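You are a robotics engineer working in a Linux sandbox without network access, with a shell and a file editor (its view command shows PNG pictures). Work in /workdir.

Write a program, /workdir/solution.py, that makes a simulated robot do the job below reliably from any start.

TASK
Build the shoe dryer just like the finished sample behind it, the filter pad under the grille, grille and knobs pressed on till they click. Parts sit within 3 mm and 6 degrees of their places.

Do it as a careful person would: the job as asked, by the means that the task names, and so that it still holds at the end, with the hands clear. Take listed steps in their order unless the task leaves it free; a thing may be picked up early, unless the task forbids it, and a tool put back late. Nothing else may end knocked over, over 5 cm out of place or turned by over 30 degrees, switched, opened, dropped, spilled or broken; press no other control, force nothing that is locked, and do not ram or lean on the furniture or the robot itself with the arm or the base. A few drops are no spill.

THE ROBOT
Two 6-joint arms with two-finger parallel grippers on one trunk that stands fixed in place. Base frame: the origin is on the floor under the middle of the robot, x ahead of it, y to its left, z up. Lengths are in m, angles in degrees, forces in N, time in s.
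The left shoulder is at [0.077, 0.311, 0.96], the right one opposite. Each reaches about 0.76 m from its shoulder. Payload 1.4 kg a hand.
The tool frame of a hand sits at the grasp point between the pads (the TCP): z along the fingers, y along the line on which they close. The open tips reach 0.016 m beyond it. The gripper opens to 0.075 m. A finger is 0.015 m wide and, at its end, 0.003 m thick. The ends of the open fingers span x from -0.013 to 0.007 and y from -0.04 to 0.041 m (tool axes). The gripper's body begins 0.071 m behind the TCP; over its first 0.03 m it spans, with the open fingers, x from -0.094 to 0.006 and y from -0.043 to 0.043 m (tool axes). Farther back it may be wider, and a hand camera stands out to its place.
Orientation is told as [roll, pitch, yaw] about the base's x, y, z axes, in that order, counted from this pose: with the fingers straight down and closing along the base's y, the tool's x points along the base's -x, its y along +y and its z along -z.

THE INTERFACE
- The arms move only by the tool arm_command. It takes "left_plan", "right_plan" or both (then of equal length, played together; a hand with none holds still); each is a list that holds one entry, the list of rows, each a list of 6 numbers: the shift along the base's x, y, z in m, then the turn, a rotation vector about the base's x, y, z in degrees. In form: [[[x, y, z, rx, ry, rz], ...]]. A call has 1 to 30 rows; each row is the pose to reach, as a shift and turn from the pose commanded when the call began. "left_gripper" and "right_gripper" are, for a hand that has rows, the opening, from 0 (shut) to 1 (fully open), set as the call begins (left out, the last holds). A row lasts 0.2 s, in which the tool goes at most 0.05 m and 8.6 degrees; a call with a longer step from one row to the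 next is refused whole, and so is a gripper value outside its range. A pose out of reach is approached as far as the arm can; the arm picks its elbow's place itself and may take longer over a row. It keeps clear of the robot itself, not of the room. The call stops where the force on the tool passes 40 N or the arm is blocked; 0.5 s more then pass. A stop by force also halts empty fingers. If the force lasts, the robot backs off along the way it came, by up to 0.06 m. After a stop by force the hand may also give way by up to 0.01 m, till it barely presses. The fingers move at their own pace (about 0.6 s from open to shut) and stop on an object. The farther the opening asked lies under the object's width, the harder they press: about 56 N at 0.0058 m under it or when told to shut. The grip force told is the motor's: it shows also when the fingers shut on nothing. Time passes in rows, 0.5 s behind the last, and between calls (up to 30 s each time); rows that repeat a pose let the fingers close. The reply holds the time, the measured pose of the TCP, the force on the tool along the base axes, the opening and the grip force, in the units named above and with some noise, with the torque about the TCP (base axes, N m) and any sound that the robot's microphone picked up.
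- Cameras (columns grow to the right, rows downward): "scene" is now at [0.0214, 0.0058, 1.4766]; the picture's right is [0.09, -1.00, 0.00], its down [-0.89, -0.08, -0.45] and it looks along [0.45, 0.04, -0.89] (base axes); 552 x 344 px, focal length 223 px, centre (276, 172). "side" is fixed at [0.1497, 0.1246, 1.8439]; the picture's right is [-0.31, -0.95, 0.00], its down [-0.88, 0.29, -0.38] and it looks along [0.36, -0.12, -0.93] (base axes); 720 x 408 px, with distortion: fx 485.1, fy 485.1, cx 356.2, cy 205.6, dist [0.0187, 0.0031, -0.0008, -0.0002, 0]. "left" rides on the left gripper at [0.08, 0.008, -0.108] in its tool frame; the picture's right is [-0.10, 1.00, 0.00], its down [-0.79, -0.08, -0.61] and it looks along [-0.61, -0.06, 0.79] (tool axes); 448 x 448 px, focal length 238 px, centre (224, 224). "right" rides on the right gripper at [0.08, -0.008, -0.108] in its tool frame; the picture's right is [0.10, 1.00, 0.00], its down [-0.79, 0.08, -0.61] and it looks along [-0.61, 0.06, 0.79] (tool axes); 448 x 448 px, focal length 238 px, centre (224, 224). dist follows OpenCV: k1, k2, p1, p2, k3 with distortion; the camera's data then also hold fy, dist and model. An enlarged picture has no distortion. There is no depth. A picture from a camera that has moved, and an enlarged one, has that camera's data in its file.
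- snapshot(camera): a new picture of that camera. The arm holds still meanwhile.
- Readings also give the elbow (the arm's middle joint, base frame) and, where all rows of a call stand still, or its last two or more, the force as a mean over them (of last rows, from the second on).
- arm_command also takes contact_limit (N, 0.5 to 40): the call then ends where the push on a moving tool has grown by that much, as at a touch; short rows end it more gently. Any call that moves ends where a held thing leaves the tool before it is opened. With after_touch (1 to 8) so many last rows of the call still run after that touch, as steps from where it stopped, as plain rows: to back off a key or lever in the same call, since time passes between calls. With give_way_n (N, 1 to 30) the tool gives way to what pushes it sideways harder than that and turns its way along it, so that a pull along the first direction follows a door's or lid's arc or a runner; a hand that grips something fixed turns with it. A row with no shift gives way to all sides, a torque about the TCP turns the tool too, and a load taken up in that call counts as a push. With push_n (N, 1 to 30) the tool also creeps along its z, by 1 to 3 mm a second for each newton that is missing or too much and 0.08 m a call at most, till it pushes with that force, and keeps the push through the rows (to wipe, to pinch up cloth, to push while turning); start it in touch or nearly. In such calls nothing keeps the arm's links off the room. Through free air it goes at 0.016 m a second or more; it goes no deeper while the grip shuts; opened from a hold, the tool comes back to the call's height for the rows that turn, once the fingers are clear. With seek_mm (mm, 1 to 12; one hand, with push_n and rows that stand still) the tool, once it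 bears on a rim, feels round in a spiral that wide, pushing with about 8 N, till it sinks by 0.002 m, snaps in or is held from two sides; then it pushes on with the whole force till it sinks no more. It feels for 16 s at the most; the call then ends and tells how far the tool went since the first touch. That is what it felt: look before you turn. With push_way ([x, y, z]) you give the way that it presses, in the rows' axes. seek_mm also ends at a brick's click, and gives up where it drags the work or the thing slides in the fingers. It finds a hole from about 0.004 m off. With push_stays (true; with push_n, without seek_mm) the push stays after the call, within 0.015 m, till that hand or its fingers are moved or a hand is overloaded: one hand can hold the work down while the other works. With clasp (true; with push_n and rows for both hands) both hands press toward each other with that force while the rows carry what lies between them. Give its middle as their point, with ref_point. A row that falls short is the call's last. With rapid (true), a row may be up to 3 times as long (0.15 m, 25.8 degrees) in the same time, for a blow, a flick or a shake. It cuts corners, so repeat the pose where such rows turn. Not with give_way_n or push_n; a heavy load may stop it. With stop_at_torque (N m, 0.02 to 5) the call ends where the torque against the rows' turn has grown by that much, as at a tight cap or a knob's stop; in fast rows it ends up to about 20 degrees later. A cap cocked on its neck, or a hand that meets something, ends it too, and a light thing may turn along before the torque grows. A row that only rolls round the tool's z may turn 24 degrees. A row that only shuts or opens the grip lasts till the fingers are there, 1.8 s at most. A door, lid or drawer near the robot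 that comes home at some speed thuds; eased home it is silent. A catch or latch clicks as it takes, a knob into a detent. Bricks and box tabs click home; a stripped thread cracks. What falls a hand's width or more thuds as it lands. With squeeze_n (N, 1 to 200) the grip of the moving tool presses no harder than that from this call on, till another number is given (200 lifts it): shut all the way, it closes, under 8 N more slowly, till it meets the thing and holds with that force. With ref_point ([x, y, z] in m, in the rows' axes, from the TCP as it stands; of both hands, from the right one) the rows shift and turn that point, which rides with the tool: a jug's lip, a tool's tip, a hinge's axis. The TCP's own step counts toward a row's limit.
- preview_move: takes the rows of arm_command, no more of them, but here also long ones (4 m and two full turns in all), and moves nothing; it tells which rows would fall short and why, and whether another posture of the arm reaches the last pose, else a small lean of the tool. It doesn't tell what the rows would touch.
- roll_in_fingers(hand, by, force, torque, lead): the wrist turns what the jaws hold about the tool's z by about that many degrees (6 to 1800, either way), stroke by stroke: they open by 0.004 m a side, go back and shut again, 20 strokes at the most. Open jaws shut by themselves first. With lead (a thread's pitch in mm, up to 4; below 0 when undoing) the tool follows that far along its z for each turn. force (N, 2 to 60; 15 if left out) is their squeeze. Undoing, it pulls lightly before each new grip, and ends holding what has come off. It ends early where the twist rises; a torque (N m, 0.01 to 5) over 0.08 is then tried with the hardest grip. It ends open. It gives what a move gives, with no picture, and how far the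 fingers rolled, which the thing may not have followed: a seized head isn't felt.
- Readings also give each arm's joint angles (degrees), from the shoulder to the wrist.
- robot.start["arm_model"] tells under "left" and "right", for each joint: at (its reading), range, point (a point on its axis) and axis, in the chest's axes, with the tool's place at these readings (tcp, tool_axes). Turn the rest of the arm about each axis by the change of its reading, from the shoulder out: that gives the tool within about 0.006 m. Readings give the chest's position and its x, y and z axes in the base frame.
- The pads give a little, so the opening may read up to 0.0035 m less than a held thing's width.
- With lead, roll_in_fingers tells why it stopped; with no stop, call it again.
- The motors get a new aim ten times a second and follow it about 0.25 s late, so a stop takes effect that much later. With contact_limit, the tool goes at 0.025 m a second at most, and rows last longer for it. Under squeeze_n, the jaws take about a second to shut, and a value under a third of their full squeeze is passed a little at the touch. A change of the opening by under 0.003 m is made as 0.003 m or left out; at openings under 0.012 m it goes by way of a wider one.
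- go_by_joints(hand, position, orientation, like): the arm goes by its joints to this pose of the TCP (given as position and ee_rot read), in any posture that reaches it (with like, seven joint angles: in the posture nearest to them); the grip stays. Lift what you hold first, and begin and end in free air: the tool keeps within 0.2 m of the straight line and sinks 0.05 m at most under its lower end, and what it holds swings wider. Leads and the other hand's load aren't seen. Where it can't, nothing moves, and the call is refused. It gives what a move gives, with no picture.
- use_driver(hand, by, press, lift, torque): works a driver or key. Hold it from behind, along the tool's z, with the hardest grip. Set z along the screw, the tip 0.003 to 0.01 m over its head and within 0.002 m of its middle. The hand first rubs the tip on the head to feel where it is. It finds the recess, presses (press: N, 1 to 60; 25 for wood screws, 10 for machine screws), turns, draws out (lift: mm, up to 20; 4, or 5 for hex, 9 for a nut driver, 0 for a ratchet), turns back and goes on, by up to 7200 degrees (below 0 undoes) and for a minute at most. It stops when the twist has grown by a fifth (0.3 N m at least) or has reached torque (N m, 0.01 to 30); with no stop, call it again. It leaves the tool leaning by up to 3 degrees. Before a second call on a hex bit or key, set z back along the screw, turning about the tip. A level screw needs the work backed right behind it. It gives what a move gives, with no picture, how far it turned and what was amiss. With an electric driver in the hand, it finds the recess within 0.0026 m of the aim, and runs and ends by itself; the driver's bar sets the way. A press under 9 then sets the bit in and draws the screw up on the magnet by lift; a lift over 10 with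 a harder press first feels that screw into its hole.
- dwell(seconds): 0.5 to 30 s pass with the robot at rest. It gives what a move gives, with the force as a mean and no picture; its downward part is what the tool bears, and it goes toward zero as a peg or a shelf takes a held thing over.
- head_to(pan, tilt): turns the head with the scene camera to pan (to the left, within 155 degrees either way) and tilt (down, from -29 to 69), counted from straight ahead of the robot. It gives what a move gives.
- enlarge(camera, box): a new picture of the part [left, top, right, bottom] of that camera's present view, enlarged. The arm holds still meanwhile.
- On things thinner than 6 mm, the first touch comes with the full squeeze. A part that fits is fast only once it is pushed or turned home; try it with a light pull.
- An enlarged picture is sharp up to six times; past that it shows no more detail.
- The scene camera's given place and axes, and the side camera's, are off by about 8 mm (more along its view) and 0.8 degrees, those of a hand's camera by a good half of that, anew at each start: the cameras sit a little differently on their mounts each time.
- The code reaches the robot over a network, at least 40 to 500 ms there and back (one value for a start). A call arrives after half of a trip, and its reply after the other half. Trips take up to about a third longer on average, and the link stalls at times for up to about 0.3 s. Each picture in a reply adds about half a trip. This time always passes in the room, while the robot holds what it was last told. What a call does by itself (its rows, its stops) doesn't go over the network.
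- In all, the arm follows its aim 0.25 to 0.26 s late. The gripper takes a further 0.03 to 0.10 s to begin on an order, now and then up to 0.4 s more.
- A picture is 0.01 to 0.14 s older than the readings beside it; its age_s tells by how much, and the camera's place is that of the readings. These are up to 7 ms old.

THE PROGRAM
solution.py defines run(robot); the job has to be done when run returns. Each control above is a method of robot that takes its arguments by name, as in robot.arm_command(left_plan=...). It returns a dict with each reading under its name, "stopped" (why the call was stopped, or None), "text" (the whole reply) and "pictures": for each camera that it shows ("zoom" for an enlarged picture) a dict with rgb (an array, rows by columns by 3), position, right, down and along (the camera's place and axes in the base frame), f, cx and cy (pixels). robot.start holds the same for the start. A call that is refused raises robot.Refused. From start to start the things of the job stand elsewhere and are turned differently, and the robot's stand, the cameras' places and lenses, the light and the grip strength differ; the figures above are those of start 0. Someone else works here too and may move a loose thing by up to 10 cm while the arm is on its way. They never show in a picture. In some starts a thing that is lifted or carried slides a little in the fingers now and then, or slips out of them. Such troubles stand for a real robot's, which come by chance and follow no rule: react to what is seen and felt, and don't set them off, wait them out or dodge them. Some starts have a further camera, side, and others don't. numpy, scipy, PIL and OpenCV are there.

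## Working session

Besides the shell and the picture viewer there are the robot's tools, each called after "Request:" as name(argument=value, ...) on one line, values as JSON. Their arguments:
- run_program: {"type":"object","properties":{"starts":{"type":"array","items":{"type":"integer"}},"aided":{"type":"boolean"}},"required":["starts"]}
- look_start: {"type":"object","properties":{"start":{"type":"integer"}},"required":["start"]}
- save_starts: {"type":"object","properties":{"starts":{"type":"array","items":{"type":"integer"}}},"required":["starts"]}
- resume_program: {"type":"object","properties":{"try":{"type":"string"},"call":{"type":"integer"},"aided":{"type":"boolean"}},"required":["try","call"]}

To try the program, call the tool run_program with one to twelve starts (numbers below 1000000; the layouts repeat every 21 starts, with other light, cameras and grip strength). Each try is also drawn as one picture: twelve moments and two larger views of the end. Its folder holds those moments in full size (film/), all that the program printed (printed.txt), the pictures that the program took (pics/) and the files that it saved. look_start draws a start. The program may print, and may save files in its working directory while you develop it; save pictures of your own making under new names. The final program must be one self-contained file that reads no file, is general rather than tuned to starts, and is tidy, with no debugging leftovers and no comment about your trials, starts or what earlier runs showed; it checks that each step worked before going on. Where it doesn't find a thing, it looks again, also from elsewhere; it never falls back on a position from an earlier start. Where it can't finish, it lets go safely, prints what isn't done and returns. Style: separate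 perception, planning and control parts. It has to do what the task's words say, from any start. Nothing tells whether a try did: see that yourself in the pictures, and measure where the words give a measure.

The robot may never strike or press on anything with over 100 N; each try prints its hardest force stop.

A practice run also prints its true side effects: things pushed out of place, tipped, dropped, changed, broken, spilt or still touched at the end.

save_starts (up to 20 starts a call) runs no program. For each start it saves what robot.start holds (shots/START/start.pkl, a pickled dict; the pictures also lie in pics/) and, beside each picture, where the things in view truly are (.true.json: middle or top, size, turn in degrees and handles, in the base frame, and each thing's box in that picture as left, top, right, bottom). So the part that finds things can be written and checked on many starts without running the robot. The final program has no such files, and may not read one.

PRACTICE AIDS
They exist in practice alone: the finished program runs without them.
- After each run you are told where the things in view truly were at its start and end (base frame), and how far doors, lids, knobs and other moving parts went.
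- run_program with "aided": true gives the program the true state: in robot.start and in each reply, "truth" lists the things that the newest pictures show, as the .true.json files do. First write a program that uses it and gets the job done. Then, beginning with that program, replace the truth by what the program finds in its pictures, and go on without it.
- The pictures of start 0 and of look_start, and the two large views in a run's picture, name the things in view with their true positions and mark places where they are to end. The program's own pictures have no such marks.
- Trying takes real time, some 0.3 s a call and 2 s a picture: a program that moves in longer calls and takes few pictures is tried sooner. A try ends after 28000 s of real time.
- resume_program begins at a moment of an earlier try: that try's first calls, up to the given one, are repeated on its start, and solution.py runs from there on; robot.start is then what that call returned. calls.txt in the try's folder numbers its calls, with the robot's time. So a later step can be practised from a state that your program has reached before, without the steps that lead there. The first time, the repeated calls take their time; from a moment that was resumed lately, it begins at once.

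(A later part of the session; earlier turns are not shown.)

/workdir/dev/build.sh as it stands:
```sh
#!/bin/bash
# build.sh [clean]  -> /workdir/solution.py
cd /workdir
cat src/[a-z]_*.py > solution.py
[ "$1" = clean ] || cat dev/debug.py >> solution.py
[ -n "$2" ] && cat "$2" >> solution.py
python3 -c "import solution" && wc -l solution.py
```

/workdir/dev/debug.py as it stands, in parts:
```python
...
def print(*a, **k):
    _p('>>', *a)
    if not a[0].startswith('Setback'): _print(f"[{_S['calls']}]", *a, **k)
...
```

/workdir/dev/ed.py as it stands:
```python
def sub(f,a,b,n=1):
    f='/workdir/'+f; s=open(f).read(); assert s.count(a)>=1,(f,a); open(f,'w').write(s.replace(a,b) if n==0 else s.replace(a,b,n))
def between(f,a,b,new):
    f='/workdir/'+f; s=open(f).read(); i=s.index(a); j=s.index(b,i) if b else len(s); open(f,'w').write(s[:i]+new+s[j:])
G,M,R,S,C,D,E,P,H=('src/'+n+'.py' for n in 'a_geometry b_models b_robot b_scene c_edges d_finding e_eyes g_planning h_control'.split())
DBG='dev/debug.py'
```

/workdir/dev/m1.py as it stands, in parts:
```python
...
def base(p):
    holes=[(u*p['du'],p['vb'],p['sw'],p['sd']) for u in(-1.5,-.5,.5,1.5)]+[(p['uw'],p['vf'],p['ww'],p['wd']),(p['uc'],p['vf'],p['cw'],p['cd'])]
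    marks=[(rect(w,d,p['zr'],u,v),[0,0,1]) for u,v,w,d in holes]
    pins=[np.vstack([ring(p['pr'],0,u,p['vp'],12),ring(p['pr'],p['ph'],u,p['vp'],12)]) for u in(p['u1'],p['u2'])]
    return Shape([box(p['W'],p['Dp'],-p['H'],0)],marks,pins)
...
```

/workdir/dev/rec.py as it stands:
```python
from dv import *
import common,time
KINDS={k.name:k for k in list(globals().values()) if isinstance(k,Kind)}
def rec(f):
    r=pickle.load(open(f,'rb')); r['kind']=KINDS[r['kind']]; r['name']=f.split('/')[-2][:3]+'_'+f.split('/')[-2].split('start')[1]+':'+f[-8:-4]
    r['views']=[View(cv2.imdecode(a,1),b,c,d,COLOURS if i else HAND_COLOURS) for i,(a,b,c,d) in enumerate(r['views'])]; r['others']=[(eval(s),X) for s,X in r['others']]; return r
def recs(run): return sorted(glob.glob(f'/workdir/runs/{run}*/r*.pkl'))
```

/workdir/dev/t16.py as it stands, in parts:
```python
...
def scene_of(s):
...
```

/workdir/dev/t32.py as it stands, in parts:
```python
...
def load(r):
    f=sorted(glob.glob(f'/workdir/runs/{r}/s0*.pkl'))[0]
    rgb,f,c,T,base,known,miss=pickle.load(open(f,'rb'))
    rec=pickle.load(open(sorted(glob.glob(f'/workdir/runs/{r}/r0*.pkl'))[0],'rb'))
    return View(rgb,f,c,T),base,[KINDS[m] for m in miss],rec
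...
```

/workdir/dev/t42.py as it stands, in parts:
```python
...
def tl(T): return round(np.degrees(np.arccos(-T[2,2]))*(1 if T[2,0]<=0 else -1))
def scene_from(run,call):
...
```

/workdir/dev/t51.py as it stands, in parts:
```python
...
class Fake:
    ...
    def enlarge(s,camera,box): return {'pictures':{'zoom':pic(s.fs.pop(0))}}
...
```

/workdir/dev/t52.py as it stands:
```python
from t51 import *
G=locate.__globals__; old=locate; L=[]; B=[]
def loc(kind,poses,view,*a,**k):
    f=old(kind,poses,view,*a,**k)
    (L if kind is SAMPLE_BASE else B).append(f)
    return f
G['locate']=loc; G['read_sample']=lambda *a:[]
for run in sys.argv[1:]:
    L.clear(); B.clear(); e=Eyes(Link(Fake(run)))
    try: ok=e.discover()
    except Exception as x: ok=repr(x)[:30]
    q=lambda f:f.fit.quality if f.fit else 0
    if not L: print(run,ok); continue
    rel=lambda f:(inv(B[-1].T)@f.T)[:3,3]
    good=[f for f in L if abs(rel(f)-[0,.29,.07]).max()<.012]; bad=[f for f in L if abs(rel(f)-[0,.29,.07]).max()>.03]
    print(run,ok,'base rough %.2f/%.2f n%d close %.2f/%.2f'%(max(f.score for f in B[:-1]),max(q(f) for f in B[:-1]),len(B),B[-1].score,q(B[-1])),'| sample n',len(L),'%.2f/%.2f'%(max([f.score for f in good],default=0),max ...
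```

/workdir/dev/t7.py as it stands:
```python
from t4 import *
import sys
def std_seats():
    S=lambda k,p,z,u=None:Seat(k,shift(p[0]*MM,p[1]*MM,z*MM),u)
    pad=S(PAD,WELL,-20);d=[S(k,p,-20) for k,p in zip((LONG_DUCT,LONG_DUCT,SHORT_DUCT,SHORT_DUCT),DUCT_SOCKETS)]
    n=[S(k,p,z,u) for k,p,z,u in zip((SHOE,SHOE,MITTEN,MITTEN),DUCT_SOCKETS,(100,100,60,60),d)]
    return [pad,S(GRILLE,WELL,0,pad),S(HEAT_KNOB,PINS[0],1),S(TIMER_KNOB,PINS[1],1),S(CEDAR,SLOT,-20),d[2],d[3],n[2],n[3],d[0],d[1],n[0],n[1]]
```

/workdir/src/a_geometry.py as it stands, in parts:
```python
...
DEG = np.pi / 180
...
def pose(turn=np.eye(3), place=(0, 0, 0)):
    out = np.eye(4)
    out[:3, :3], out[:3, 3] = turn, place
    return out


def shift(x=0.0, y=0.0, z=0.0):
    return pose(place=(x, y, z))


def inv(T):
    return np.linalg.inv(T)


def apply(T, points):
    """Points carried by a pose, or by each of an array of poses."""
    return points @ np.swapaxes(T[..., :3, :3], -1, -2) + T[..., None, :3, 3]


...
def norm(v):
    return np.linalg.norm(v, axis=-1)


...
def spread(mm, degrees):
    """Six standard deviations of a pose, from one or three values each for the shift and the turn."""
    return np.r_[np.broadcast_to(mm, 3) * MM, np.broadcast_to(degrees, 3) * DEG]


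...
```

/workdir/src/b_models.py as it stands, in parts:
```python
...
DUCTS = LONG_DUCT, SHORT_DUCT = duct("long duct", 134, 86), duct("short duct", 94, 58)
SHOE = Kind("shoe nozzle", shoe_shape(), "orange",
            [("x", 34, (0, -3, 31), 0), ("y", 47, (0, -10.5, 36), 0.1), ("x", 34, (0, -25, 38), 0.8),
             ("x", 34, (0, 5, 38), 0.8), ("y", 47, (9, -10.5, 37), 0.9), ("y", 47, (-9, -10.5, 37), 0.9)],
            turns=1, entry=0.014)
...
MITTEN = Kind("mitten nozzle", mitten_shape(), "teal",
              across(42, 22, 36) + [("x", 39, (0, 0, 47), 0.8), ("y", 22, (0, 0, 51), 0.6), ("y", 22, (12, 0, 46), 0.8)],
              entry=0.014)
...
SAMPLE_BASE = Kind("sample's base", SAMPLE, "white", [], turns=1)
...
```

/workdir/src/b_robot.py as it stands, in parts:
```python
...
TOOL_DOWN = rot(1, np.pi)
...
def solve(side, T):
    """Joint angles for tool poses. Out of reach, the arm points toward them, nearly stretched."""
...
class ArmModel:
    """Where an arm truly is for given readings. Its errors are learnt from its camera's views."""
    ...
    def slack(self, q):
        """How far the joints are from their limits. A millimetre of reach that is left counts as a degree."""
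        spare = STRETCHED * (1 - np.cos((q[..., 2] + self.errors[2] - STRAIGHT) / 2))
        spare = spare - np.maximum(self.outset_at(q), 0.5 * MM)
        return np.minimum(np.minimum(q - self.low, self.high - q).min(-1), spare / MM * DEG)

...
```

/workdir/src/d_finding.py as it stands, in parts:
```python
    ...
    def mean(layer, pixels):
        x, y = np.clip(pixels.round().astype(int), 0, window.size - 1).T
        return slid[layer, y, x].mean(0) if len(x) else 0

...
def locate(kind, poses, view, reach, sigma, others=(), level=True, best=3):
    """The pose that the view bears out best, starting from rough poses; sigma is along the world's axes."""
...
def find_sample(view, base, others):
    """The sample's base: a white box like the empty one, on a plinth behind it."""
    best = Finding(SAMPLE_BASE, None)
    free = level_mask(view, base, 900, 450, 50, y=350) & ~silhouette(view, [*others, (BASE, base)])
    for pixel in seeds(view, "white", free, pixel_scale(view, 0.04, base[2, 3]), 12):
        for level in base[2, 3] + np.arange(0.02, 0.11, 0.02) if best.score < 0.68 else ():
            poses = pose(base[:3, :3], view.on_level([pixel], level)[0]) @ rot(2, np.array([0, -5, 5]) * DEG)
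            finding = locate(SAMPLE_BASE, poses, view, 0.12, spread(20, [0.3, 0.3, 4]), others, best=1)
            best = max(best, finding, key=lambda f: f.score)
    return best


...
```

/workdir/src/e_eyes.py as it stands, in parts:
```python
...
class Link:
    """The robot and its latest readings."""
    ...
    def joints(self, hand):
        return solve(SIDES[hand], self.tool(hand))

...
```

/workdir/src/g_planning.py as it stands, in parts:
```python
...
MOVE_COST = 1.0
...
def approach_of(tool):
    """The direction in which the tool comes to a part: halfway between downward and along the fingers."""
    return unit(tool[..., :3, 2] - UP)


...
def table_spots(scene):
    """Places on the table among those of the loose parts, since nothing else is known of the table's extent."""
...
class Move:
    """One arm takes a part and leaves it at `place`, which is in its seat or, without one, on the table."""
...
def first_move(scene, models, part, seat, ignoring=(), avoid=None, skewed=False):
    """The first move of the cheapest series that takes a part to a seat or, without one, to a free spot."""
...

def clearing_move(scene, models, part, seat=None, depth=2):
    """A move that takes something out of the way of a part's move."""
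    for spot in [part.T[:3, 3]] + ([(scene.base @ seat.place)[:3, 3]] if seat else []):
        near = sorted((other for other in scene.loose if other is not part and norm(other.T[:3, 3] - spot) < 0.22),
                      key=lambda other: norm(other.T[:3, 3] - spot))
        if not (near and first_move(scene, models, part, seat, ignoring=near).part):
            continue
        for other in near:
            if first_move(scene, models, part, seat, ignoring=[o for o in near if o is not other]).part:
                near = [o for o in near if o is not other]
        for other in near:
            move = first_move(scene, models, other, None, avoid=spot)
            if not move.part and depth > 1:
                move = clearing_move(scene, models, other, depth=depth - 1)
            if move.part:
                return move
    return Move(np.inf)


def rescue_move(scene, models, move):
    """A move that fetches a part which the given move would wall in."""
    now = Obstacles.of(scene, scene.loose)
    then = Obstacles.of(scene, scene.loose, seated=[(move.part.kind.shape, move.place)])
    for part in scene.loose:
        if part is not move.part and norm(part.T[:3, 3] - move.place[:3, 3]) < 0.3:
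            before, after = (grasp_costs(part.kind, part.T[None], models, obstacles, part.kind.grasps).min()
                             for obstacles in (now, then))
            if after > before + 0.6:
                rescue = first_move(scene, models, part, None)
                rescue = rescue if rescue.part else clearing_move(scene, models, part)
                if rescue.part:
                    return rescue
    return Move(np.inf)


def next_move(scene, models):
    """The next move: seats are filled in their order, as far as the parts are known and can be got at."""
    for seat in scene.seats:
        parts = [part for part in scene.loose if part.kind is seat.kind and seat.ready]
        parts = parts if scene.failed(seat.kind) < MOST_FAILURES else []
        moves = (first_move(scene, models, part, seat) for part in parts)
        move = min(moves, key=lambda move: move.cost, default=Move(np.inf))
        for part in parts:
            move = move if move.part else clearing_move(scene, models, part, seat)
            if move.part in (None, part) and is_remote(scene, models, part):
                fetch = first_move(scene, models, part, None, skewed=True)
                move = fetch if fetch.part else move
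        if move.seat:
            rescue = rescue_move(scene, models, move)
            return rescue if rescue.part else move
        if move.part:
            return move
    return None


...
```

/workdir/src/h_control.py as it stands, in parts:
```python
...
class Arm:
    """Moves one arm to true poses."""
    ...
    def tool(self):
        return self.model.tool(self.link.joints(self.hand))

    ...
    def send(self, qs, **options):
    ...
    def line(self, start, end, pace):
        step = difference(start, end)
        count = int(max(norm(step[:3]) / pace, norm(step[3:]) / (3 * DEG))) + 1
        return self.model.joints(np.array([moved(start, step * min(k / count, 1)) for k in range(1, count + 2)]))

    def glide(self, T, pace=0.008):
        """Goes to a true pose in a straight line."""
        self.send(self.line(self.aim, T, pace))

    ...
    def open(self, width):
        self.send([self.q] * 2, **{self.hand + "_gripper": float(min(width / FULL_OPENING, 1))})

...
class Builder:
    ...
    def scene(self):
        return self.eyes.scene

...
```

View /workdir/v/a.png

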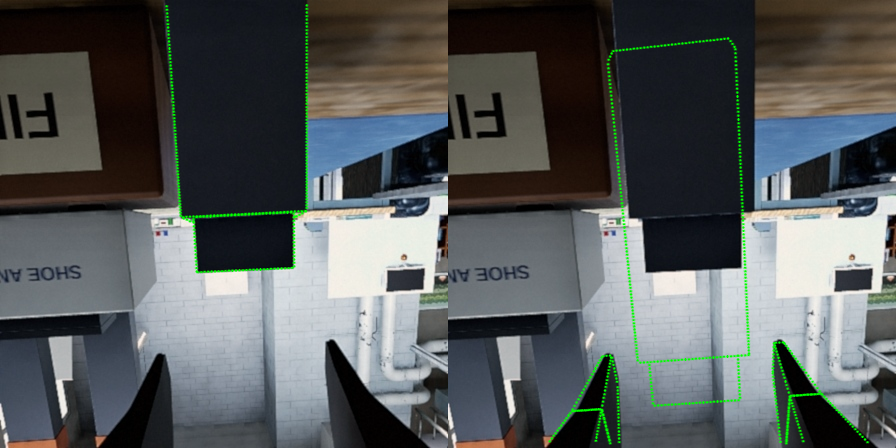

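```bash
cd /workdir && cat > solution.py <<'E'
import numpy as np
def run(robot):
    s=robot.start
    print(s['t'],s['left_position'],s['left_joint angles'])
    for k in range(10):
        s=robot.dwell(seconds=0.5)
        print(s['t'],s['left_position'],s['left_joint angles'],s['left_ft_force'])
E
```

```text
(no output)
```

Request:
resume_program(try="031_start56", call=358)

```text
start 56: the program ran to its end; ended at 684 s after 10 calls; force stops 0; side effects: none; picture: runs/034_start56/film.png
truly, at the start (base frame, m): long duct middle [0.534, 0.258, 0.807], turned 27.0 degrees; long duct middle [0.492, -0.115, 0.807], turned -114.0 degrees; short duct middle [0.756, 0.151, 0.787], turned -85.0 degrees; short duct middle [0.47, -0.047, 0.787], turned 48.0 degrees; shoe nozzle middle [0.783, -0.239, 0.763], turned -56.0 degrees; shoe nozzle middle [0.563, 0.149, 0.763], turned -175.0 degrees; mitten nozzle middle [0.578, 0.38, 0.769], turned 163.0 degrees; mitten nozzle middle [0.693, -0.255, 0.769], turned -91.0 degrees; filter pad middle [0.47, -0.193, 0.749], turned 143.0 degrees; cedar block middle [0.544, -0.346, 0.762], turned 106.0 degrees; filter grille middle [0.461, 0.044, 0.746], turned -21.0 degrees; heat knob middle [0.519, 0.329, 0.749], turned 29.0 degrees; timer knob middle [0.533, -0.419, 0.749], turned -145.0 degrees
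truly, at the end (base frame, m): long duct middle [0.534, 0.258, 0.807], turned 27.0 degrees; long duct middle [0.479, -0.237, 0.807], turned -164.0 degrees; short duct middle [0.756, 0.151, 0.787], turned -85.0 degrees; short duct middle [0.65, -0.051, 0.817], turned 90.0 degrees; shoe nozzle middle [0.783, -0.239, 0.763], turned -56.0 degrees; shoe nozzle middle [0.534, 0.152, 0.763], turned -178.0 degrees; mitten nozzle middle [0.578, 0.38, 0.769], turned 163.0 degrees; mitten nozzle middle [0.693, -0.255, 0.769], turned -91.0 degrees; filter pad middle [0.588, 0.05, 0.779], turned 90.0 degrees; cedar block middle [0.588, -0.02, 0.792], turned 90.0 degrees; filter grille middle [0.588, 0.05, 0.796], turned 90.0 degrees; heat knob middle [0.588, -0.068, 0.8], turned 29.0 degrees; timer knob middle [0.588, -0.118, 0.8], turned -25.0 degrees; dryer base middle [0.62, -0.02, 0.771], turned -90.0 degrees
669.8 [0.7609, 0.1557, 0.8143] [15.6, 86.0, 0.0, 19.7, 14.9, 109.1, 7.6]
671.3 [0.7624, 0.1553, 0.814] [15.6, 86.0, 0.0, 20.1, 13.9, 109.1, 7.6] [3.3, -0.4, -1.2]
672.7 [0.7624, 0.1553, 0.814] [15.6, 86.0, 0.0, 20.1, 13.9, 109.1, 7.6] [4.0, -1.3, -1.5]
674.1 [0.7624, 0.1553, 0.8142] [15.6, 85.9, 0.0, 20.1, 13.9, 109.1, 7.6] [2.9, -1.6, -1.8]
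675.5 [0.7624, 0.1553, 0.8143] [15.6, 85.9, 0.0, 20.1, 13.9, 109.1, 7.6] [3.1, -0.9, -2.4]
677.0 [0.7625, 0.1554, 0.8144] [15.5, 85.9, 0.0, 20.2, 13.9, 109.1, 7.6] [2.9, -1.3, -1.8]
678.4 [0.7625, 0.1554, 0.8145] [15.5, 85.9, 0.0, 20.2, 13.9, 109.1, 7.6] [3.6, -0.6, -1.5]
679.8 [0.7626, 0.1553, 0.8148] [15.5, 85.9, 0.0, 20.2, 13.9, 109.1, 7.6] [3.6, -1.7, -2.3]
681.2 [0.7626, 0.1554, 0.8149] [15.5, 85.8, 0.0, 20.2, 13.9, 109.1, 7.6] [4.1, -0.4, -1.3]
682.6 [0.7626, 0.1554, 0.815] [15.5, 85.8, 0.0, 20.2, 13.9, 109.1, 7.6] [3.6, -0.7, -0.9]
684.0 [0.7626, 0.1554, 0.8151] [15.5, 85.8, 0.0, 20.3, 13.9, 109.1, 7.6] [2.8, -1.4, -1.2]
```

```bash
cd /workdir && cat > solution.py <<'E'
import numpy as np, cv2
def run(robot):
    ims=[]
    for k in range(8):
        s=robot.enlarge(camera='left',box=[110,40,335,265])
        print(s['t'],s['left_position'],s['left_joint angles'],s['pictures']['zoom']['age_s'])
        ims.append(cv2.resize(s['pictures']['zoom']['rgb'],(220,220)))
    cv2.imwrite('v.png',np.hstack(ims)[...,::-1])
E
```

```text
(no output)
```

Request:
resume_program(try="031_start56", call=358)

```text
start 56: the program crashed; ended at 671 s after 1 calls; force stops 0; side effects: none; picture: runs/035_start56/film.png
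truly, at the start (base frame, m): long duct middle [0.534, 0.258, 0.807], turned 27.0 degrees; long duct middle [0.492, -0.115, 0.807], turned -114.0 degrees; short duct middle [0.756, 0.151, 0.787], turned -85.0 degrees; short duct middle [0.47, -0.047, 0.787], turned 48.0 degrees; shoe nozzle middle [0.783, -0.239, 0.763], turned -56.0 degrees; shoe nozzle middle [0.563, 0.149, 0.763], turned -175.0 degrees; mitten nozzle middle [0.578, 0.38, 0.769], turned 163.0 degrees; mitten nozzle middle [0.693, -0.255, 0.769], turned -91.0 degrees; filter pad middle [0.47, -0.193, 0.749], turned 143.0 degrees; cedar block middle [0.544, -0.346, 0.762], turned 106.0 degrees; filter grille middle [0.461, 0.044, 0.746], turned -21.0 degrees; heat knob middle [0.519, 0.329, 0.749], turned 29.0 degrees; timer knob middle [0.533, -0.419, 0.749], turned -145.0 degrees
truly, at the end (base frame, m): long duct middle [0.534, 0.258, 0.807], turned 27.0 degrees; long duct middle [0.479, -0.237, 0.807], turned -164.0 degrees; short duct middle [0.756, 0.151, 0.787], turned -85.0 degrees; short duct middle [0.65, -0.051, 0.817], turned 90.0 degrees; shoe nozzle middle [0.783, -0.239, 0.763], turned -56.0 degrees; shoe nozzle middle [0.534, 0.152, 0.763], turned -178.0 degrees; mitten nozzle middle [0.578, 0.38, 0.769], turned 163.0 degrees; mitten nozzle middle [0.693, -0.255, 0.769], turned -91.0 degrees; filter pad middle [0.588, 0.05, 0.779], turned 90.0 degrees; cedar block middle [0.588, -0.02, 0.792], turned 90.0 degrees; filter grille middle [0.588, 0.05, 0.796], turned 90.0 degrees; heat knob middle [0.588, -0.068, 0.8], turned 29.0 degrees; timer knob middle [0.588, -0.118, 0.8], turned -25.0 degrees; dryer base middle [0.62, -0.02, 0.771], turned -90.0 degrees
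Traceback (most recent call last):
  File "solution.py", line 6, in run
    print(s['t'],s['left_position'],s['left_joint angles'],s['pictures']['zoom']['age_s'])
          ~^^^^^
KeyError: 't'
```

View /workdir/runs/035_start56/v.png

```text
The path /workdir/runs/035_start56/v.png does not exist. Please provide a valid path.
```

```bash
cd /workdir && cat > solution.py <<'E'
import numpy as np, cv2
def run(robot):
    ims=[]
    for k in range(8):
        s=robot.enlarge(camera='left',box=[110,40,335,265])['pictures']['zoom']
        print(s['position'],s['along'],s['age_s'])
        ims.append(cv2.resize(s['rgb'],(220,220)))
    cv2.imwrite('v.png',np.hstack(ims)[...,::-1])
E
```

```text
(no output)
```

Request:
resume_program(try="031_start56", call=358)

```text
start 56: the program ran to its end; ended at 675 s after 8 calls; force stops 0; side effects: none; picture: runs/036_start56/film.png
truly, at the start (base frame, m): long duct middle [0.534, 0.258, 0.807], turned 27.0 degrees; long duct middle [0.492, -0.115, 0.807], turned -114.0 degrees; short duct middle [0.756, 0.151, 0.787], turned -85.0 degrees; short duct middle [0.47, -0.047, 0.787], turned 48.0 degrees; shoe nozzle middle [0.783, -0.239, 0.763], turned -56.0 degrees; shoe nozzle middle [0.563, 0.149, 0.763], turned -175.0 degrees; mitten nozzle middle [0.578, 0.38, 0.769], turned 163.0 degrees; mitten nozzle middle [0.693, -0.255, 0.769], turned -91.0 degrees; filter pad middle [0.47, -0.193, 0.749], turned 143.0 degrees; cedar block middle [0.544, -0.346, 0.762], turned 106.0 degrees; filter grille middle [0.461, 0.044, 0.746], turned -21.0 degrees; heat knob middle [0.519, 0.329, 0.749], turned 29.0 degrees; timer knob middle [0.533, -0.419, 0.749], turned -145.0 degrees
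truly, at the end (base frame, m): long duct middle [0.534, 0.258, 0.807], turned 27.0 degrees; long duct middle [0.479, -0.237, 0.807], turned -164.0 degrees; short duct middle [0.756, 0.151, 0.787], turned -85.0 degrees; short duct middle [0.65, -0.051, 0.817], turned 90.0 degrees; shoe nozzle middle [0.783, -0.239, 0.763], turned -56.0 degrees; shoe nozzle middle [0.534, 0.152, 0.763], turned -178.0 degrees; mitten nozzle middle [0.578, 0.38, 0.769], turned 163.0 degrees; mitten nozzle middle [0.693, -0.255, 0.769], turned -91.0 degrees; filter pad middle [0.588, 0.05, 0.779], turned 90.0 degrees; cedar block middle [0.588, -0.02, 0.792], turned 90.0 degrees; filter grille middle [0.588, 0.05, 0.796], turned 90.0 degrees; heat knob middle [0.588, -0.068, 0.8], turned 29.0 degrees; timer knob middle [0.588, -0.118, 0.8], turned -25.0 degrees; dryer base middle [0.62, -0.02, 0.771], turned -90.0 degrees
[0.6364 0.1532 0.798 ] [0.9858 0.0144 0.1671] 0.093
[0.6364 0.1533 0.7979] [0.9858 0.0146 0.1672] 0.084
[0.635  0.1537 0.7958] [0.987  0.0141 0.16  ] 0.109
[0.6351 0.1537 0.7958] [0.987  0.0141 0.16  ] 0.084
[0.6351 0.1537 0.7959] [0.987  0.0141 0.1601] 0.086
[0.6351 0.1537 0.7959] [0.987  0.0142 0.1601] 0.097
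[0.6351 0.1537 0.796 ] [0.987  0.0142 0.1601] 0.089
[0.6351 0.1537 0.796 ] [0.987  0.0142 0.1601] 0.094
```

View /workdir/runs/036_start56/v.png

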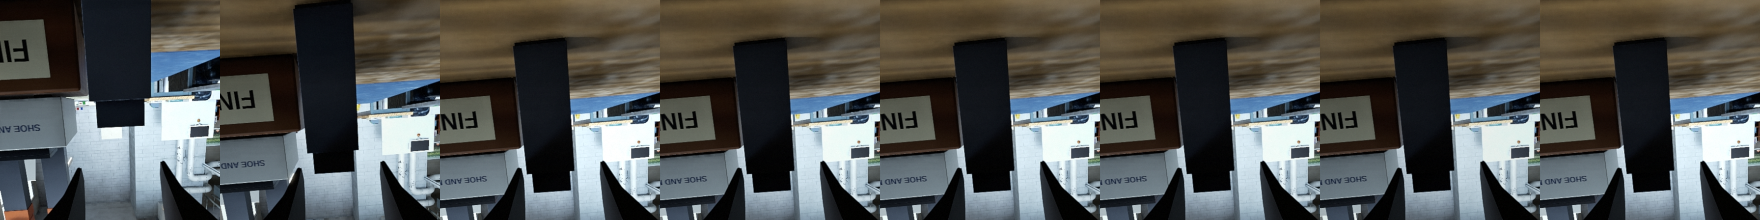

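```bash
cd /workdir && cat > dev/t55.py <<'E'
import re,glob,sys,collections
H=collections.Counter()
for f in sorted(sum([glob.glob(f'/workdir/runs/{r}_*/log.txt') for r in sys.argv[1:]],[])):
    prev=None; head=''
    for l in open(f):
        m=re.match(r'\[(\d+)\] *(\S+)(.*)',l)
        if not m: continue
        n,k=int(m[1]),m[2]
        if k=='==': head=m[3].strip()[:95]; prev=None
        if k=='look':
            if prev is not None:
                H[n-prev-1]+=1
                if n-prev-1>=6 or float(m[3].split()[0])<.55: print(f.split('/')[-2],n,n-prev-1,head,'|',m[3][:45])
            prev=n
print(sorted(H.items()))
E
python3 dev/t55.py 027 028 029 030 031; cat dev/plan_all.sh; cat dev/t42.py | head -40
```

```text
027_start33 103 6 filter grille left seat cost 4.0 w 72 tilt 40>40 from [595.1 100.9 753.2] to [579.6 -41.5 803.2 |  0.95 moved [-0.7 -1.6 -0.7 0.2 0.1 0.1] e[-4
027_start35 141 4 heat knob left seat cost 3.2 w 28 tilt 45>45 from [528.1 329.7 726.2] to [594. -68.9 777.2] t=2 |  0.50 moved [0.1 -0.1 -2.1 0.1 0.1 -1.] e[-2.
027_start35 424 2 mitten nozzle right seat cost 1.5 w 42 tilt 50>50 from [697.8 -256.6 726.2] to [656.1 -52.3 836 |  0.46 moved [0.2 -0.3 0.1 0. -0. -0.9] e[1. -
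027_start35 652 6 shoe nozzle right seat cost 4.7 w 34 tilt 60>60 from [796.9 -236.1 726.2] to [656.5 9.7 876.2]  |  0.59 moved [3.8 -1.2 -0.7 -0.1 0.1 -1.3] e[4
027_start35 659 6 shoe nozzle right seat cost 4.7 w 34 tilt 60>60 from [796.9 -236.1 726.2] to [656.5 9.7 876.2]  |  0.49 moved [0.2 1. 0.2 -0.1 0.2 0.2] e[5.1 3
027_start35 666 6 shoe nozzle right seat cost 4.7 w 34 tilt 60>60 from [796.9 -236.1 726.2] to [656.5 9.7 876.2]  |  0.52 moved [-1. 0.3 0.3 -0. 0.2 0.3] e[3.9 2
027_start35 673 6 shoe nozzle right seat cost 4.7 w 34 tilt 60>60 from [796.9 -236.1 726.2] to [656.5 9.7 876.2]  |  0.53 moved [-0.8 0.6 0.4 -0.1 0.1 0.6] e[4.2
027_start35 680 6 shoe nozzle right seat cost 4.7 w 34 tilt 60>60 from [796.9 -236.1 726.2] to [656.5 9.7 876.2]  |  0.59 moved [0.9 1.2 0.3 -0.1 0.2 -0.] e[5.8 
027_start8 216 6 cedar block right seat cost 1.5 w 16 tilt -10>-10 from [496.3 -477.9 736.5] to [441.7 -260.9 76 |  0.86 moved [-1.3 0.8 1.5 1. 1.1 -0.4] e[-0.7
027_start9 701 6 shoe nozzle right table skewed cost 4.3 w 67 tilt 46>46 from [743. -113.4 738.9] to [354.7 131. |  0.90 moved [5.9 0.9 0.6 -0.3 -0.3 -0.2] e[10
027_start9 720 6 shoe nozzle right table skewed cost 4.2 w 66 tilt 58>58 from [741.6 -113.2 740.4] to [357.8 -10 |  0.86 moved [11.3 1.8 -0.8 -0.2 0.1 -0.1] e[1
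027_start9 742 6 shoe nozzle right table skewed cost 4.6 w 64 tilt 52>52 from [742.8 -113.4 739.4] to [371.6 290 |  0.62 moved [5.4 -2.4 -0.3 0.1 0.1 0.2] e[18.
027_start9 775 6 shoe nozzle right table skewed cost 4.8 w 66 tilt 58>58 from [742.5 -113.3 739.5] to [357.8 -10 |  0.86 moved [13.9 1.2 -0.2 -0.2 -0.3 -0.4] e[
027_start9 808 6 shoe nozzle right table skewed cost 4.9 w 66 tilt 58>58 from [742. -113.3 740.2] to [357.8 -107 |  0.85 moved [10.1 0.8 -0.7 0.3 0.1 -0.1] e[15
030_start35 107 6 filter grille left seat cost 3.9 w 72 tilt 35>35 from [467.9 43.6 726.4] to [594.8 49.1 776.4]  |  0.70 moved [-0.2 -0.2 -0.1 -0. -0. 0.] e[-2.
030_start35 382 6 short duct left table skewed cost 3.4 w 37 tilt 64>64 from [763.6 149.1 726.4] to [708.1 278.3  |  0.61 moved [-2.3 1.1 2.5 0.1 0.1 -0.1] e[3. 
030_start35 593 2 long duct left seat cost 2.0 w 32 tilt 60>60 from [483.9 -236.7 726.4] to [656.8 71.6 756.4] t= |  0.54 moved [-0.2 -1.1 -0. -0.2 0. -0.9] e[-0
031_start47 190 2 timer knob right seat cost 1.5 w 28 tilt 15>15 from [486. -381.4 741.2] to [539.7 -182.3 792.3] |  0.53 moved [-0.5 -2.3 -0.1 -0. 0.2 -0.3] e[-
031_start54 119 6 filter grille left seat cost 4.8 w 72 tilt 45>45 from [619.1 98.3 740.1] to [604.7 -44.3 790.1] |  0.96 moved [-0.5 -1.6 0.2 0. 0. -0.1] e[-2.5
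031_start56 131 2 heat knob left seat cost 3.2 w 28 tilt 45>45 from [515.1 332.6 745.] to [583.6 -65. 796.] t=250 |  0.50 moved [-1.8 1.4 -1.7 0.1 0. -0.4] e[-0.
031_start56 359 6 short duct left table cost 5.3 w 32 tilt 65>65 from [752.1 153.7 745.] to [455.5 63.2 745.] t=6 |  0.37 moved [-57.5 -5.3 -0.4 -0. -0.1 0.7] e[
[(1, 12), (2, 427), (3, 79), (4, 19), (5, 7), (6, 16)]
(OMP_NUM_THREADS=1 timeout 570 python3 t16.py $1 > /tmp/a.txt 2>&1 & OMP_NUM_THREADS=1 timeout 570 python3 t16.py $2 > /tmp/b.txt 2>&1; wait); cat /tmp/a.txt /tmp/b.txt
from rec import *
import re
np.set_printoptions(precision=1,suppress=True,linewidth=200)
def tl(T): return round(np.degrees(np.arccos(-T[2,2]))*(1 if T[2,0]<=0 else -1))
def scene_from(run,call):
    r=rec(f'/workdir/runs/{run}/r{call:04d}.pkl'); O=r['others']; i=[k for k,(s,X) in enumerate(O) if s is PLINTH][0]; j=[k for k,(s,X) in enumerate(O) if s is BASE][0]
    K={id(k.shape):k for k in KINDS.values()}; B=O[j][1]; sc=Scene(B,O[i:]); sc.parts=[Part(K[id(s)],X) for s,X in O[j+1:i]]
    for s,X in O[i+2:]:
        seat=Seat(K[id(s)],inv(O[i][1])@X); sc.seats.append(seat)
        for p in sc.parts:
            if p.kind is seat.kind and norm(p.T[:3,3]-(B@seat.place)[:3,3])<.005: seat.part=p
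    part=Part(r['kind'],r['T']); sc.parts.append(part); M=[]
    for h,e in re.findall(r'calib (left|right) \d+ res \[.*?\] \[(.*?)\]',open(f'/workdir/runs/{run}/log.txt').read()):
        m=ArmModel(SIDES[h],np.eye(4),np.arctan2(B[1,1],B[0,1])); m.errors=np.array(e.split(),float)*np.r_[[DEG]*9,spread(1,1),spread(1,1)]; M.append(m)
    return sc,M,part
if __name__=='__main__':
    sc,M,part=scene_from('027_start9',677); print(part.T[:3,3]*1000,np.degrees(np.arctan2(part.T[1,0],part.T[0,0])),untwist(inv(sc.base)@part.T)/spread(1,1))
    for name,ob in (('none',Obstacles([(TABLE,sc.base,.004)])),('all',Obstacles.of(sc,[part]))):
      for gr in (SHOE.grasps,SHOE.far_grasps):
        c=grasp_costs(SHOE,part.T[None],M,ob,gr)[0]; a,g=np.nonzero(np.isfinite(c)); o=np.argsort(c[a,g])[:5]
        for i in o:
            T=part.T@gr[0][g[i]]; print(name,'LR'[a[i]],tl(T),'yaw',round(np.degrees(np.arctan2(T[1,2],T[0,2]))),round(gr[1][g[i]]*1000),round(c[a[i],g[i]],1),(gr[0][g[i]]@shift(z=PINCH))[:3,3]*1000,np.degrees(M[a[i]].joints(T)), (Obstacles.of(sc,[part]).gaps(carried(T,hand_spheres(opening_for(gr[1][g[i]],PICK_GAP)))[None])[0]*1000).round()[[0,1,-30,-29,-28,-27,-26,-25,-24]], int(Obstacles.of(sc,[part]).gaps(carried(T,hand_spheres(opening_for(gr[1][g[i]],PICK_GAP)))[None])[0].argmin()))
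        print()
    from t16 import scene_of
    s2,_=scene_of(9); print([untwist(inv(s2.base)@p.T)/spread(1,1) for p in s2.parts if p.kind is SHOE], s2.base[:3,3])
```

```bash
cd /workdir/dev && cat > e1.py <<'E'
from ed import *
between(P,'def clearing_move(','def rescue_move(','''def clearing_move(scene, models, part, seat=None, budget=np.inf, depth=2):
    """A move that takes something out of the way, so that a part's own moves cost less than the budget."""
    def helps(removed):
        return first_move(scene, models, part, seat, ignoring=removed).cost < budget

    for spot in [part.T[:3, 3]] + ([(scene.base @ seat.place)[:3, 3]] if seat else []):
        near = sorted((other for other in scene.loose if other is not part and norm(other.T[:3, 3] - spot) < 0.22),
                      key=lambda other: norm(other.T[:3, 3] - spot))
        if not (near and helps(near)):
            continue
        for other in near:
            rest = [thing for thing in near if thing is not other]
            near = rest if helps(rest) else near
        for other in near:
            move = first_move(scene, models, other, None, avoid=spot)
            if not move.part and depth > 1:
                move = clearing_move(scene, models, other, depth=depth - 1)
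            if move.part:
                return move
    return Move(np.inf)


def is_cramped(models, move):
    model = models[move.arm]
    return model.slack(model.joints(move.part.T @ move.grasp)) < 4 * DEG


''')
sub(P,'''        for part in parts:
            move = move if move.part else clearing_move(scene, models, part, seat)
''','''        if move.part and is_cramped(models, move):
            clearing = clearing_move(scene, models, move.part, seat, budget=move.cost - MOVE_COST, depth=1)
            move = clearing if clearing.cost < 2.5 * MOVE_COST else move
        for part in parts:
            move = move if move.part else clearing_move(scene, models, part, seat)
''')
sub(D,'''            finding = locate(SAMPLE_BASE, poses, view, 0.12, spread(20, [0.3, 0.3, 4]), others, best=1)
''','''            finding = locate(SAMPLE_BASE, poses, view, 0.12, spread(20, [0.3, 0.3, 4]), others, best=1)
            finding.score = (finding.score + finding.fit.quality) / 2 if finding.fit else 0
''')
sub(D,'if best.score < 0.68 else ()','if best.score < 0.75 else ()')
sub(D,'''"""The sample's base: a white box like the empty one, on a plinth behind it."""''','''"""The sample's base, on a plinth behind the empty one. Its front may lie in shade, so its edges count most."""''')
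E
python3 e1.py && ./build.sh && cat > t56.py <<'E'
from t42 import *
sc,M,part=scene_from('031_start56',352)
for m in M: m.outset=m.errors[9:11]-np.mean([o.drift for o in M],axis=0); print(m.outset*1000)
for s in sc.seats:
    if s.kind in (SHOE,MITTEN): s.under=min((t for t in sc.seats if t.kind in DUCTS),key=lambda t:abs(t.place[0,3]-s.place[0,3]))
P=sc.parts; from t16 import scene_of; s2,_=scene_of(14); sc.spots=apply(sc.base@inv(s2.base),table_spots(s2))
seat=[s for s in sc.seats if s.kind is SHORT_DUCT and not s.part][0]
t=time.time(); m=first_move(sc,M,part,seat); print(m.cost,tl(m.part.T@m.grasp),M[m.arm].slack(M[m.arm].joints(m.part.T@m.grasp))/DEG,M[m.arm].joints(m.part.T@m.grasp)/DEG,time.time()-t)
m=next_move(sc,M); print(m.part.kind.name,m.cost,m.place[:3,3]*1000,time.time()-t)
E
python3 t56.py; cat t16.py
```

```text
2698 solution.py
[-15.    4.9]
[ 9.  -0.4]
5.26042348866994 65 6.359875078139681 [-15.   79.4 -56.6   6.8  15.   -5.4] 0.4411885738372803
short duct 5.26042348866994 [455.5  63.2 745. ] 0.9868578910827637
from t7 import *
import os
BASES={0:(.52,.03),2:(.52,-.12),4:(.52,-.02),6:(.52,-.02),5:(.57,-.07),1:(.57,-.17),13:(.57,-.17),7:(.62,-.12),12:(.62,-.12),8:(.47,-.27),9:(.52,.08),17:(.52,.08),10:(.52,-.07),11:(.57,-.02),14:(.62,-.02),19:(.52,.03),3:(.417,.46)}
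C=float(os.environ.get('C',0))
def scene_of(s):
    B=pickle.load(open('bases.pkl','rb'))[s];B=shift(*BASES.get(s,B[:2,3]),.79)@rot(2,(-45 if s==3 else -90)*DEG);seats=std_seats();S=B@shift(0,.29,.0695)
    sc=Scene(B,[(PLINTH,S),(BASE,S)]+[(x.kind.shape,S@x.place) for x in seats],seats)
    seen=[]
    for t in truth(s):
        if t['name'] in KINDS and not any(norm(np.array(t['centre'])-c)<.01 for c in seen):
            seen.append(t['centre']);sc.parts.append(Part(KINDS[t['name']],tpose(t)))
    sc.spots=table_spots(sc)
    M=[ArmModel(k,np.eye(4),np.arctan2(B[1,1],B[0,1])) for k in SIDES.values()]
    for m in M: m.errors[9]=C*MM; m.errors[3]=C/3.9*DEG; m.outset=np.array([(C+2.5)*MM,0])
    return sc,M
def tl(T): return round(np.degrees(np.arccos(-T[2,2]))*(1 if T[2,0]<=0 else -1))
if __name__=='__main__':
  for s in map(int,sys.argv[1:]):
    sc,M=scene_of(s);t0=time.time();out=[];bad=0
    for n in range(30):
        if not sc.open_seats: break
        m=next_move(sc,M)
        if m is None: out.append('STUCK '+str([x.kind.name for x in sc.open_seats]));break
        mod=M[m.arm];k=m.part.kind
        q=[parked(mod),mod.joints(backed_off(k,m.part.T,m.part.T@m.grasp)),mod.joints(shift(z=LIFT)@m.part.T@m.grasp),mod.joints(shift(z=LIFT+k.entry*bool(m.seat))@m.place@m.grasp),mod.joints(backed_off(k,m.place,m.place@m.grasp))]
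        r1=route(mod,q[0],q[1],hand_spheres(m.width+.02),Obstacles.of(sc))
        body=np.vstack([hand_spheres(m.width),np.c_[apply(inv(m.grasp),k.shape.skin),np.zeros(len(k.shape.skin))]])
        r2=route(mod,q[2],q[3],body,Obstacles.of(sc,[m.part]))
        out.append(f"{k.name.replace('filter ','')[:3]}{'LR'[m.arm]}{'' if m.seat else '*'}{'~' if m.skewed else ''}:{m.cost:.1f}/{tl(m.part.T@m.grasp)}>{tl(m.place@m.grasp)}"+(f'[{mod.slack(mod.joints(m.part.T@m.grasp))/DEG:.0f}]' if mod.slack(mod.joints(m.part.T@m.grasp))<8*DEG else ''))
        m.part.T=m.place
        if m.seat: m.seat.part=m.part
        r3=route(mod,q[4],q[0],hand_spheres(m.width+.008),Obstacles.of(sc))
        if any(r is None for r in(r1,r2,r3)): out[-1]+=' NOROUTE'+str([r is None for r in(r1,r2,r3)])
    print(s,len(sc.parts),f'{time.time()-t0:.0f}s',len(out),' '.join(out),flush=True)
```

```bash
cd /workdir/dev && sed -i "s/'%.2f\/%.2f'%(max(\[f.score/'%.2f\/%.2f'%(max([f.score/" t52.py && R=$(ls ../runs | grep -E '^03[01]_') && (OMP_NUM_THREADS=1 timeout 560 python3 t52.py $(echo $R | cut -d' ' -f1-12) > /tmp/a.txt 2>&1 & OMP_NUM_THREADS=1 timeout 560 python3 t52.py $(echo $R | cut -d' ' -f13-) > /tmp/b.txt 2>&1; wait); cat /tmp/a.txt /tmp/b.txt
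```

```text
030_start32 True base rough 0.92/0.98 n2 close 0.91/1.00 | sample n 5 0.81/0.86 wrong 0.40/0.36
030_start35 True base rough 0.74/0.86 n8 close 0.73/0.87 | sample n 5 0.77/0.84 wrong 0.00/0.00
030_start42 True base rough 0.93/1.00 n2 close 0.83/0.92 | sample n 5 0.81/0.86 wrong 0.33/0.28
030_start44 True base rough 0.75/0.88 n2 close 0.74/0.90 | sample n 20 0.75/0.86 wrong 0.38/0.39
030_start45 True base rough 0.74/0.86 n2 close 0.74/0.87 | sample n 10 0.75/0.83 wrong 0.40/0.39
030_start48 True base rough 0.75/0.89 n8 close 0.73/0.90 | sample n 5 0.82/0.88 wrong 0.49/0.46
030_start52 True base rough 0.75/0.80 n2 close 0.79/0.90 | sample n 5 0.81/0.87 wrong 0.49/0.46
030_start55 True base rough 0.83/0.94 n2 close 0.76/0.86 | sample n 5 0.78/0.84 wrong 0.00/0.00
030_start57 True base rough 0.74/0.89 n2 close 0.71/0.89 | sample n 10 0.78/0.86 wrong 0.37/0.30
030_start58 True base rough 0.85/0.95 n7 close 0.84/0.93 | sample n 5 0.81/0.87 wrong 0.00/0.00
030_start59 True base rough 0.78/0.89 n2 close 0.79/0.91 | sample n 5 0.78/0.86 wrong 0.43/0.41
030_start9 True base rough 0.92/0.94 n2 close 0.89/0.98 | sample n 5 0.80/0.84 wrong 0.65/0.65
031_start43 True base rough 0.79/0.87 n3 close 0.76/0.86 | sample n 5 0.80/0.84 wrong 0.00/0.00
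031_start45 True base rough 0.74/0.86 n2 close 0.75/0.87 | sample n 10 0.77/0.83 wrong 0.39/0.33
031_start46 True base rough 0.80/0.91 n2 close 0.78/0.90 | sample n 5 0.81/0.87 wrong 0.33/0.29
031_start47 True base rough 0.76/0.87 n9 close 0.75/0.89 | sample n 10 0.75/0.84 wrong 0.50/0.51
031_start49 True base rough 0.74/0.87 n2 close 0.72/0.89 | sample n 45 0.61/0.75 wrong 0.46/0.55
031_start50 True base rough 0.74/0.76 n2 close 0.76/0.84 | sample n 5 0.80/0.86 wrong 0.57/0.57
031_start51 True base rough 0.77/0.87 n2 close 0.76/0.89 | sample n 5 0.79/0.86 wrong 0.00/0.00
031_start53 True base rough 0.73/0.88 n5 close 0.70/0.89 | sample n 5 0.79/0.87 wrong 0.63/0.66
031_start54 True base rough 0.75/0.91 n2 close 0.73/0.89 | sample n 5 0.77/0.85 wrong 0.62/0.65
031_start56 True base rough 0.72/0.88 n2 close 0.71/0.87 | sample n 50 0.69/0.79 wrong 0.52/0.58
031_start60 True base rough 0.88/0.99 n3 close 0.81/0.91 | sample n 10 0.81/0.87 wrong 0.34/0.31
031_start61 True base rough 0.93/0.96 n2 close 0.84/0.93 | sample n 5 0.79/0.83 wrong 0.40/0.37
```

```bash
cd /workdir/dev && cat > t57.py <<'E'
from t42 import *
sc,M,part=scene_from('031_start56',352); m=M[0]
for p,r in (([0.7597,0.1525,0.8282],[5.1,-61.9,0.0]),([0.7609,0.1557,0.8143],[6.0,-61.1,-0.5]),([0.7624,0.1553,0.814],[6,-61.7,-.5])):
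    T=pose(Rotation.from_euler('xyz',r,degrees=True).as_matrix(),p)@TOOL_DOWN
    q=solve(1,T); print(q/DEG,m.tool(q)[:3,3]*1000,tl(m.tool(q)))
s=pickle.load(open('/workdir/runs/033_start56/o.pkl','rb'))['lens']; print(s.keys())
am=s.get('arm_model'); print(am and [(j['at'],j['range']) for j in am['left']['joints']] if am and 'joints' in am['left'] else am)
E
python3 t57.py
```

```text
[-15.8  81.3 -63.4  11.8  18.9  -7.8] [745.5 152.8 848.8] 65
[-15.5  85.9 -70.3  14.9  19.1  -7.6] [746.8 156.1 834.7] 65
[-15.6  86.  -69.9  13.9  19.2  -7.5] [748.2 155.7 834.5] 65
dict_keys(['stopped', 'text', 't', 'left_position', 'left_ee_rot', 'left_ft_force', 'left_ft_torque', 'left_grip_width', 'left_grip_force', 'left_joint angles', 'left_elbow', 'right_position', 'right_ee_rot', 'right_ft_force', 'right_ft_torque', 'right_grip_width', 'right_grip_force', 'right_joint angles', 'right_elbow', "left joints allow a turn about the tool's z of", 'chest position', 'chest axes', 'head pan, tilt', 'truth', 'pictures', 'arm_model'])
{'left': {'at': [-30.28, 5.22, 0.0, 100.4, 73.97, 90.53, -30.04], 'range': [[-148.0, 173.0], [-88.0, 118.0], [0.0, 0.0], [2.0, 175.0], [-88.0, 88.0], [2.0, 178.0], [-118.0, 118.0]], 'point': [[0.06, 0.3, -0.0409], [0.0773, 0.3101, 0.0], [0.0773, 0.3101, 0.0], [0.098, 0.3222, 0.2629], [0.3157, 0.4493, 0.2547], [0.3503, 0.4695, 0.181], [0.3162, 0.45, 0.1454]], 'axis': [[0.0, 0.0, -1.0], [-0.5043, 0.8635, 0.0], [0.0, 0.0, 0.0], [-0.5043, 0.8635, 0.0], [-0.5043, 0.8635, 0.0], [0.8635, 0.5043, 0.0071], [-0.0015, -0.0116, 0.9999]], 'slides': [False, False, False, False, False, False, False], 'tcp': [0.2724, 0.4513, 0.0143], 'tool_axes': [[-1.0, -0.0043, -0.0015], [-0.0044, 0.9999, 0.0116], [0.0015, 0.0116, -0.9999]]}, 'right': {'at': [-36.22, 5.15, 0.0, 89.41, 84.78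, 90.51, -36.14], 'range': [[-148.0, 173.0], [-88.0, 118.0], [0.0, 0.0], [2.0, 175.0], [-88.0, 88.0], [2.0, 178.0], [-118.0, 118.0]], 'point': [[0.06, -0.3, -0.0409], [0.0762, -0.3118, 0.0], [0.0762, -0.3118, 0.0], [0.0953, -0.3258, 0.2629], [0.2961, -0.4729, 0.3033], [0.3287, -0.4968, 0.2297], [0.297, -0.4739, 0.194]], 'axis': [[0.0, 0.0, 1.0], [0.5909, 0.8068, 0.0], [0.0, 0.0, 0.0], [0.5909, 0.8068, 0.0], [0.5909, 0.8068, 0.0], [-0.8067, 0.5908, -0.0116], [0.0041, -0.014, -0.9999]], 'slides': [False, False, False, False, False, False, False], 'tcp': [0.2535, -0.4757, 0.0628], 'tool_axes': [[-1.0, 0.0014, -0.0042], [0.0014, 0.9999, -0.014], [0.0041, -0.014, -0.9999]]}}
```

```bash
cd /workdir && cat > dev/x4.py <<'E'
def run(robot):
    link=Link(robot); m=ArmModel(1,np.eye(4),0)
    m.errors=np.array('-0.2 -0.7 -0.9 -2.5 -0.2 -1.8 1.1 -0.2 -0.1 -22.6 8.3 4.1 0.1 -0.1 -0.1 -7.3 -7.5 -13.9 -0. 0.1 -0.1'.split(),float)*np.r_[[DEG]*9,spread(1,1),spread(1,1)]
    m.outset=np.array([-.015,.005]); arm=Arm(link,'left',m); np.set_printoptions(precision=1,suppress=True)
    def shots(n):
        return [cv2.resize(robot.enlarge(camera='left',box=[110,40,335,265])['pictures']['zoom']['rgb'],(200,200)) for _ in range(n)]
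    rows=[]
    for bend in (20,15,12,9,6.3):
        d=bend-76.2+70.3
        q=np.array([-15.5,84.4-.49*d,-70.3+d,16.4-.51*d,19.1,-7.6])*DEG
        aim=m.tool(q); way=approach_of(aim); start=shift(*-.018*way)@aim
        arm.glide(start,.01); a=shots(2)
        arm.send(arm.line(start,aim,.005)); print(bend,link.joints('left')/DEG,link.tool('left')[:3,3]*1000,link.reply['t'])
        rows.append(np.hstack(a+shots(4)))
    cv2.imwrite('v.png',np.vstack(rows)[...,::-1])
E
dev/build.sh clean dev/x4.py
```

```text
2560 solution.py
```

Request:
resume_program(try="031_start56", call=353)

```text
start 56: the program ran to its end; ended at 690 s after 40 calls; force stops 0; side effects: none; picture: runs/037_start56/film.png
truly, at the start (base frame, m): long duct middle [0.534, 0.258, 0.807], turned 27.0 degrees; long duct middle [0.492, -0.115, 0.807], turned -114.0 degrees; short duct middle [0.756, 0.151, 0.787], turned -85.0 degrees; short duct middle [0.47, -0.047, 0.787], turned 48.0 degrees; shoe nozzle middle [0.783, -0.239, 0.763], turned -56.0 degrees; shoe nozzle middle [0.563, 0.149, 0.763], turned -175.0 degrees; mitten nozzle middle [0.578, 0.38, 0.769], turned 163.0 degrees; mitten nozzle middle [0.693, -0.255, 0.769], turned -91.0 degrees; filter pad middle [0.47, -0.193, 0.749], turned 143.0 degrees; cedar block middle [0.544, -0.346, 0.762], turned 106.0 degrees; filter grille middle [0.461, 0.044, 0.746], turned -21.0 degrees; heat knob middle [0.519, 0.329, 0.749], turned 29.0 degrees; timer knob middle [0.533, -0.419, 0.749], turned -145.0 degrees
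truly, at the end (base frame, m): long duct middle [0.534, 0.258, 0.807], turned 27.0 degrees; long duct middle [0.479, -0.237, 0.807], turned -164.0 degrees; short duct middle [0.756, 0.152, 0.787], turned -85.0 degrees; short duct middle [0.65, -0.051, 0.817], turned 90.0 degrees; shoe nozzle middle [0.783, -0.239, 0.763], turned -56.0 degrees; shoe nozzle middle [0.539, 0.155, 0.763], turned -176.0 degrees; mitten nozzle middle [0.578, 0.38, 0.769], turned 163.0 degrees; mitten nozzle middle [0.693, -0.255, 0.769], turned -91.0 degrees; filter pad middle [0.588, 0.05, 0.779], turned 90.0 degrees; cedar block middle [0.588, -0.02, 0.792], turned 90.0 degrees; filter grille middle [0.588, 0.05, 0.796], turned 90.0 degrees; heat knob middle [0.588, -0.068, 0.8], turned 29.0 degrees; timer knob middle [0.588, -0.118, 0.8], turned -25.0 degrees; dryer base middle [0.62, -0.02, 0.771], turned -90.0 degrees
20 [-15.6  76.9 -54.7   8.   19.2  -7.6] [753.4 158.  828. ] 655.9
15 [-15.5  80.1 -61.   11.2  19.2  -7.6] [757.8 157.6 826.7] 663.4
12 [-15.5  81.  -63.3  12.7  19.2  -7.6] [758.6 157.6 828.5] 670.9
9 [-15.5  82.9 -66.1  14.2  19.2  -7.6] [758.4 157.5 821.6] 679.0
6.3 [-15.5  85.  -69.6  15.9  19.2  -7.6] [758.8 157.3 817.2] 687.7
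```

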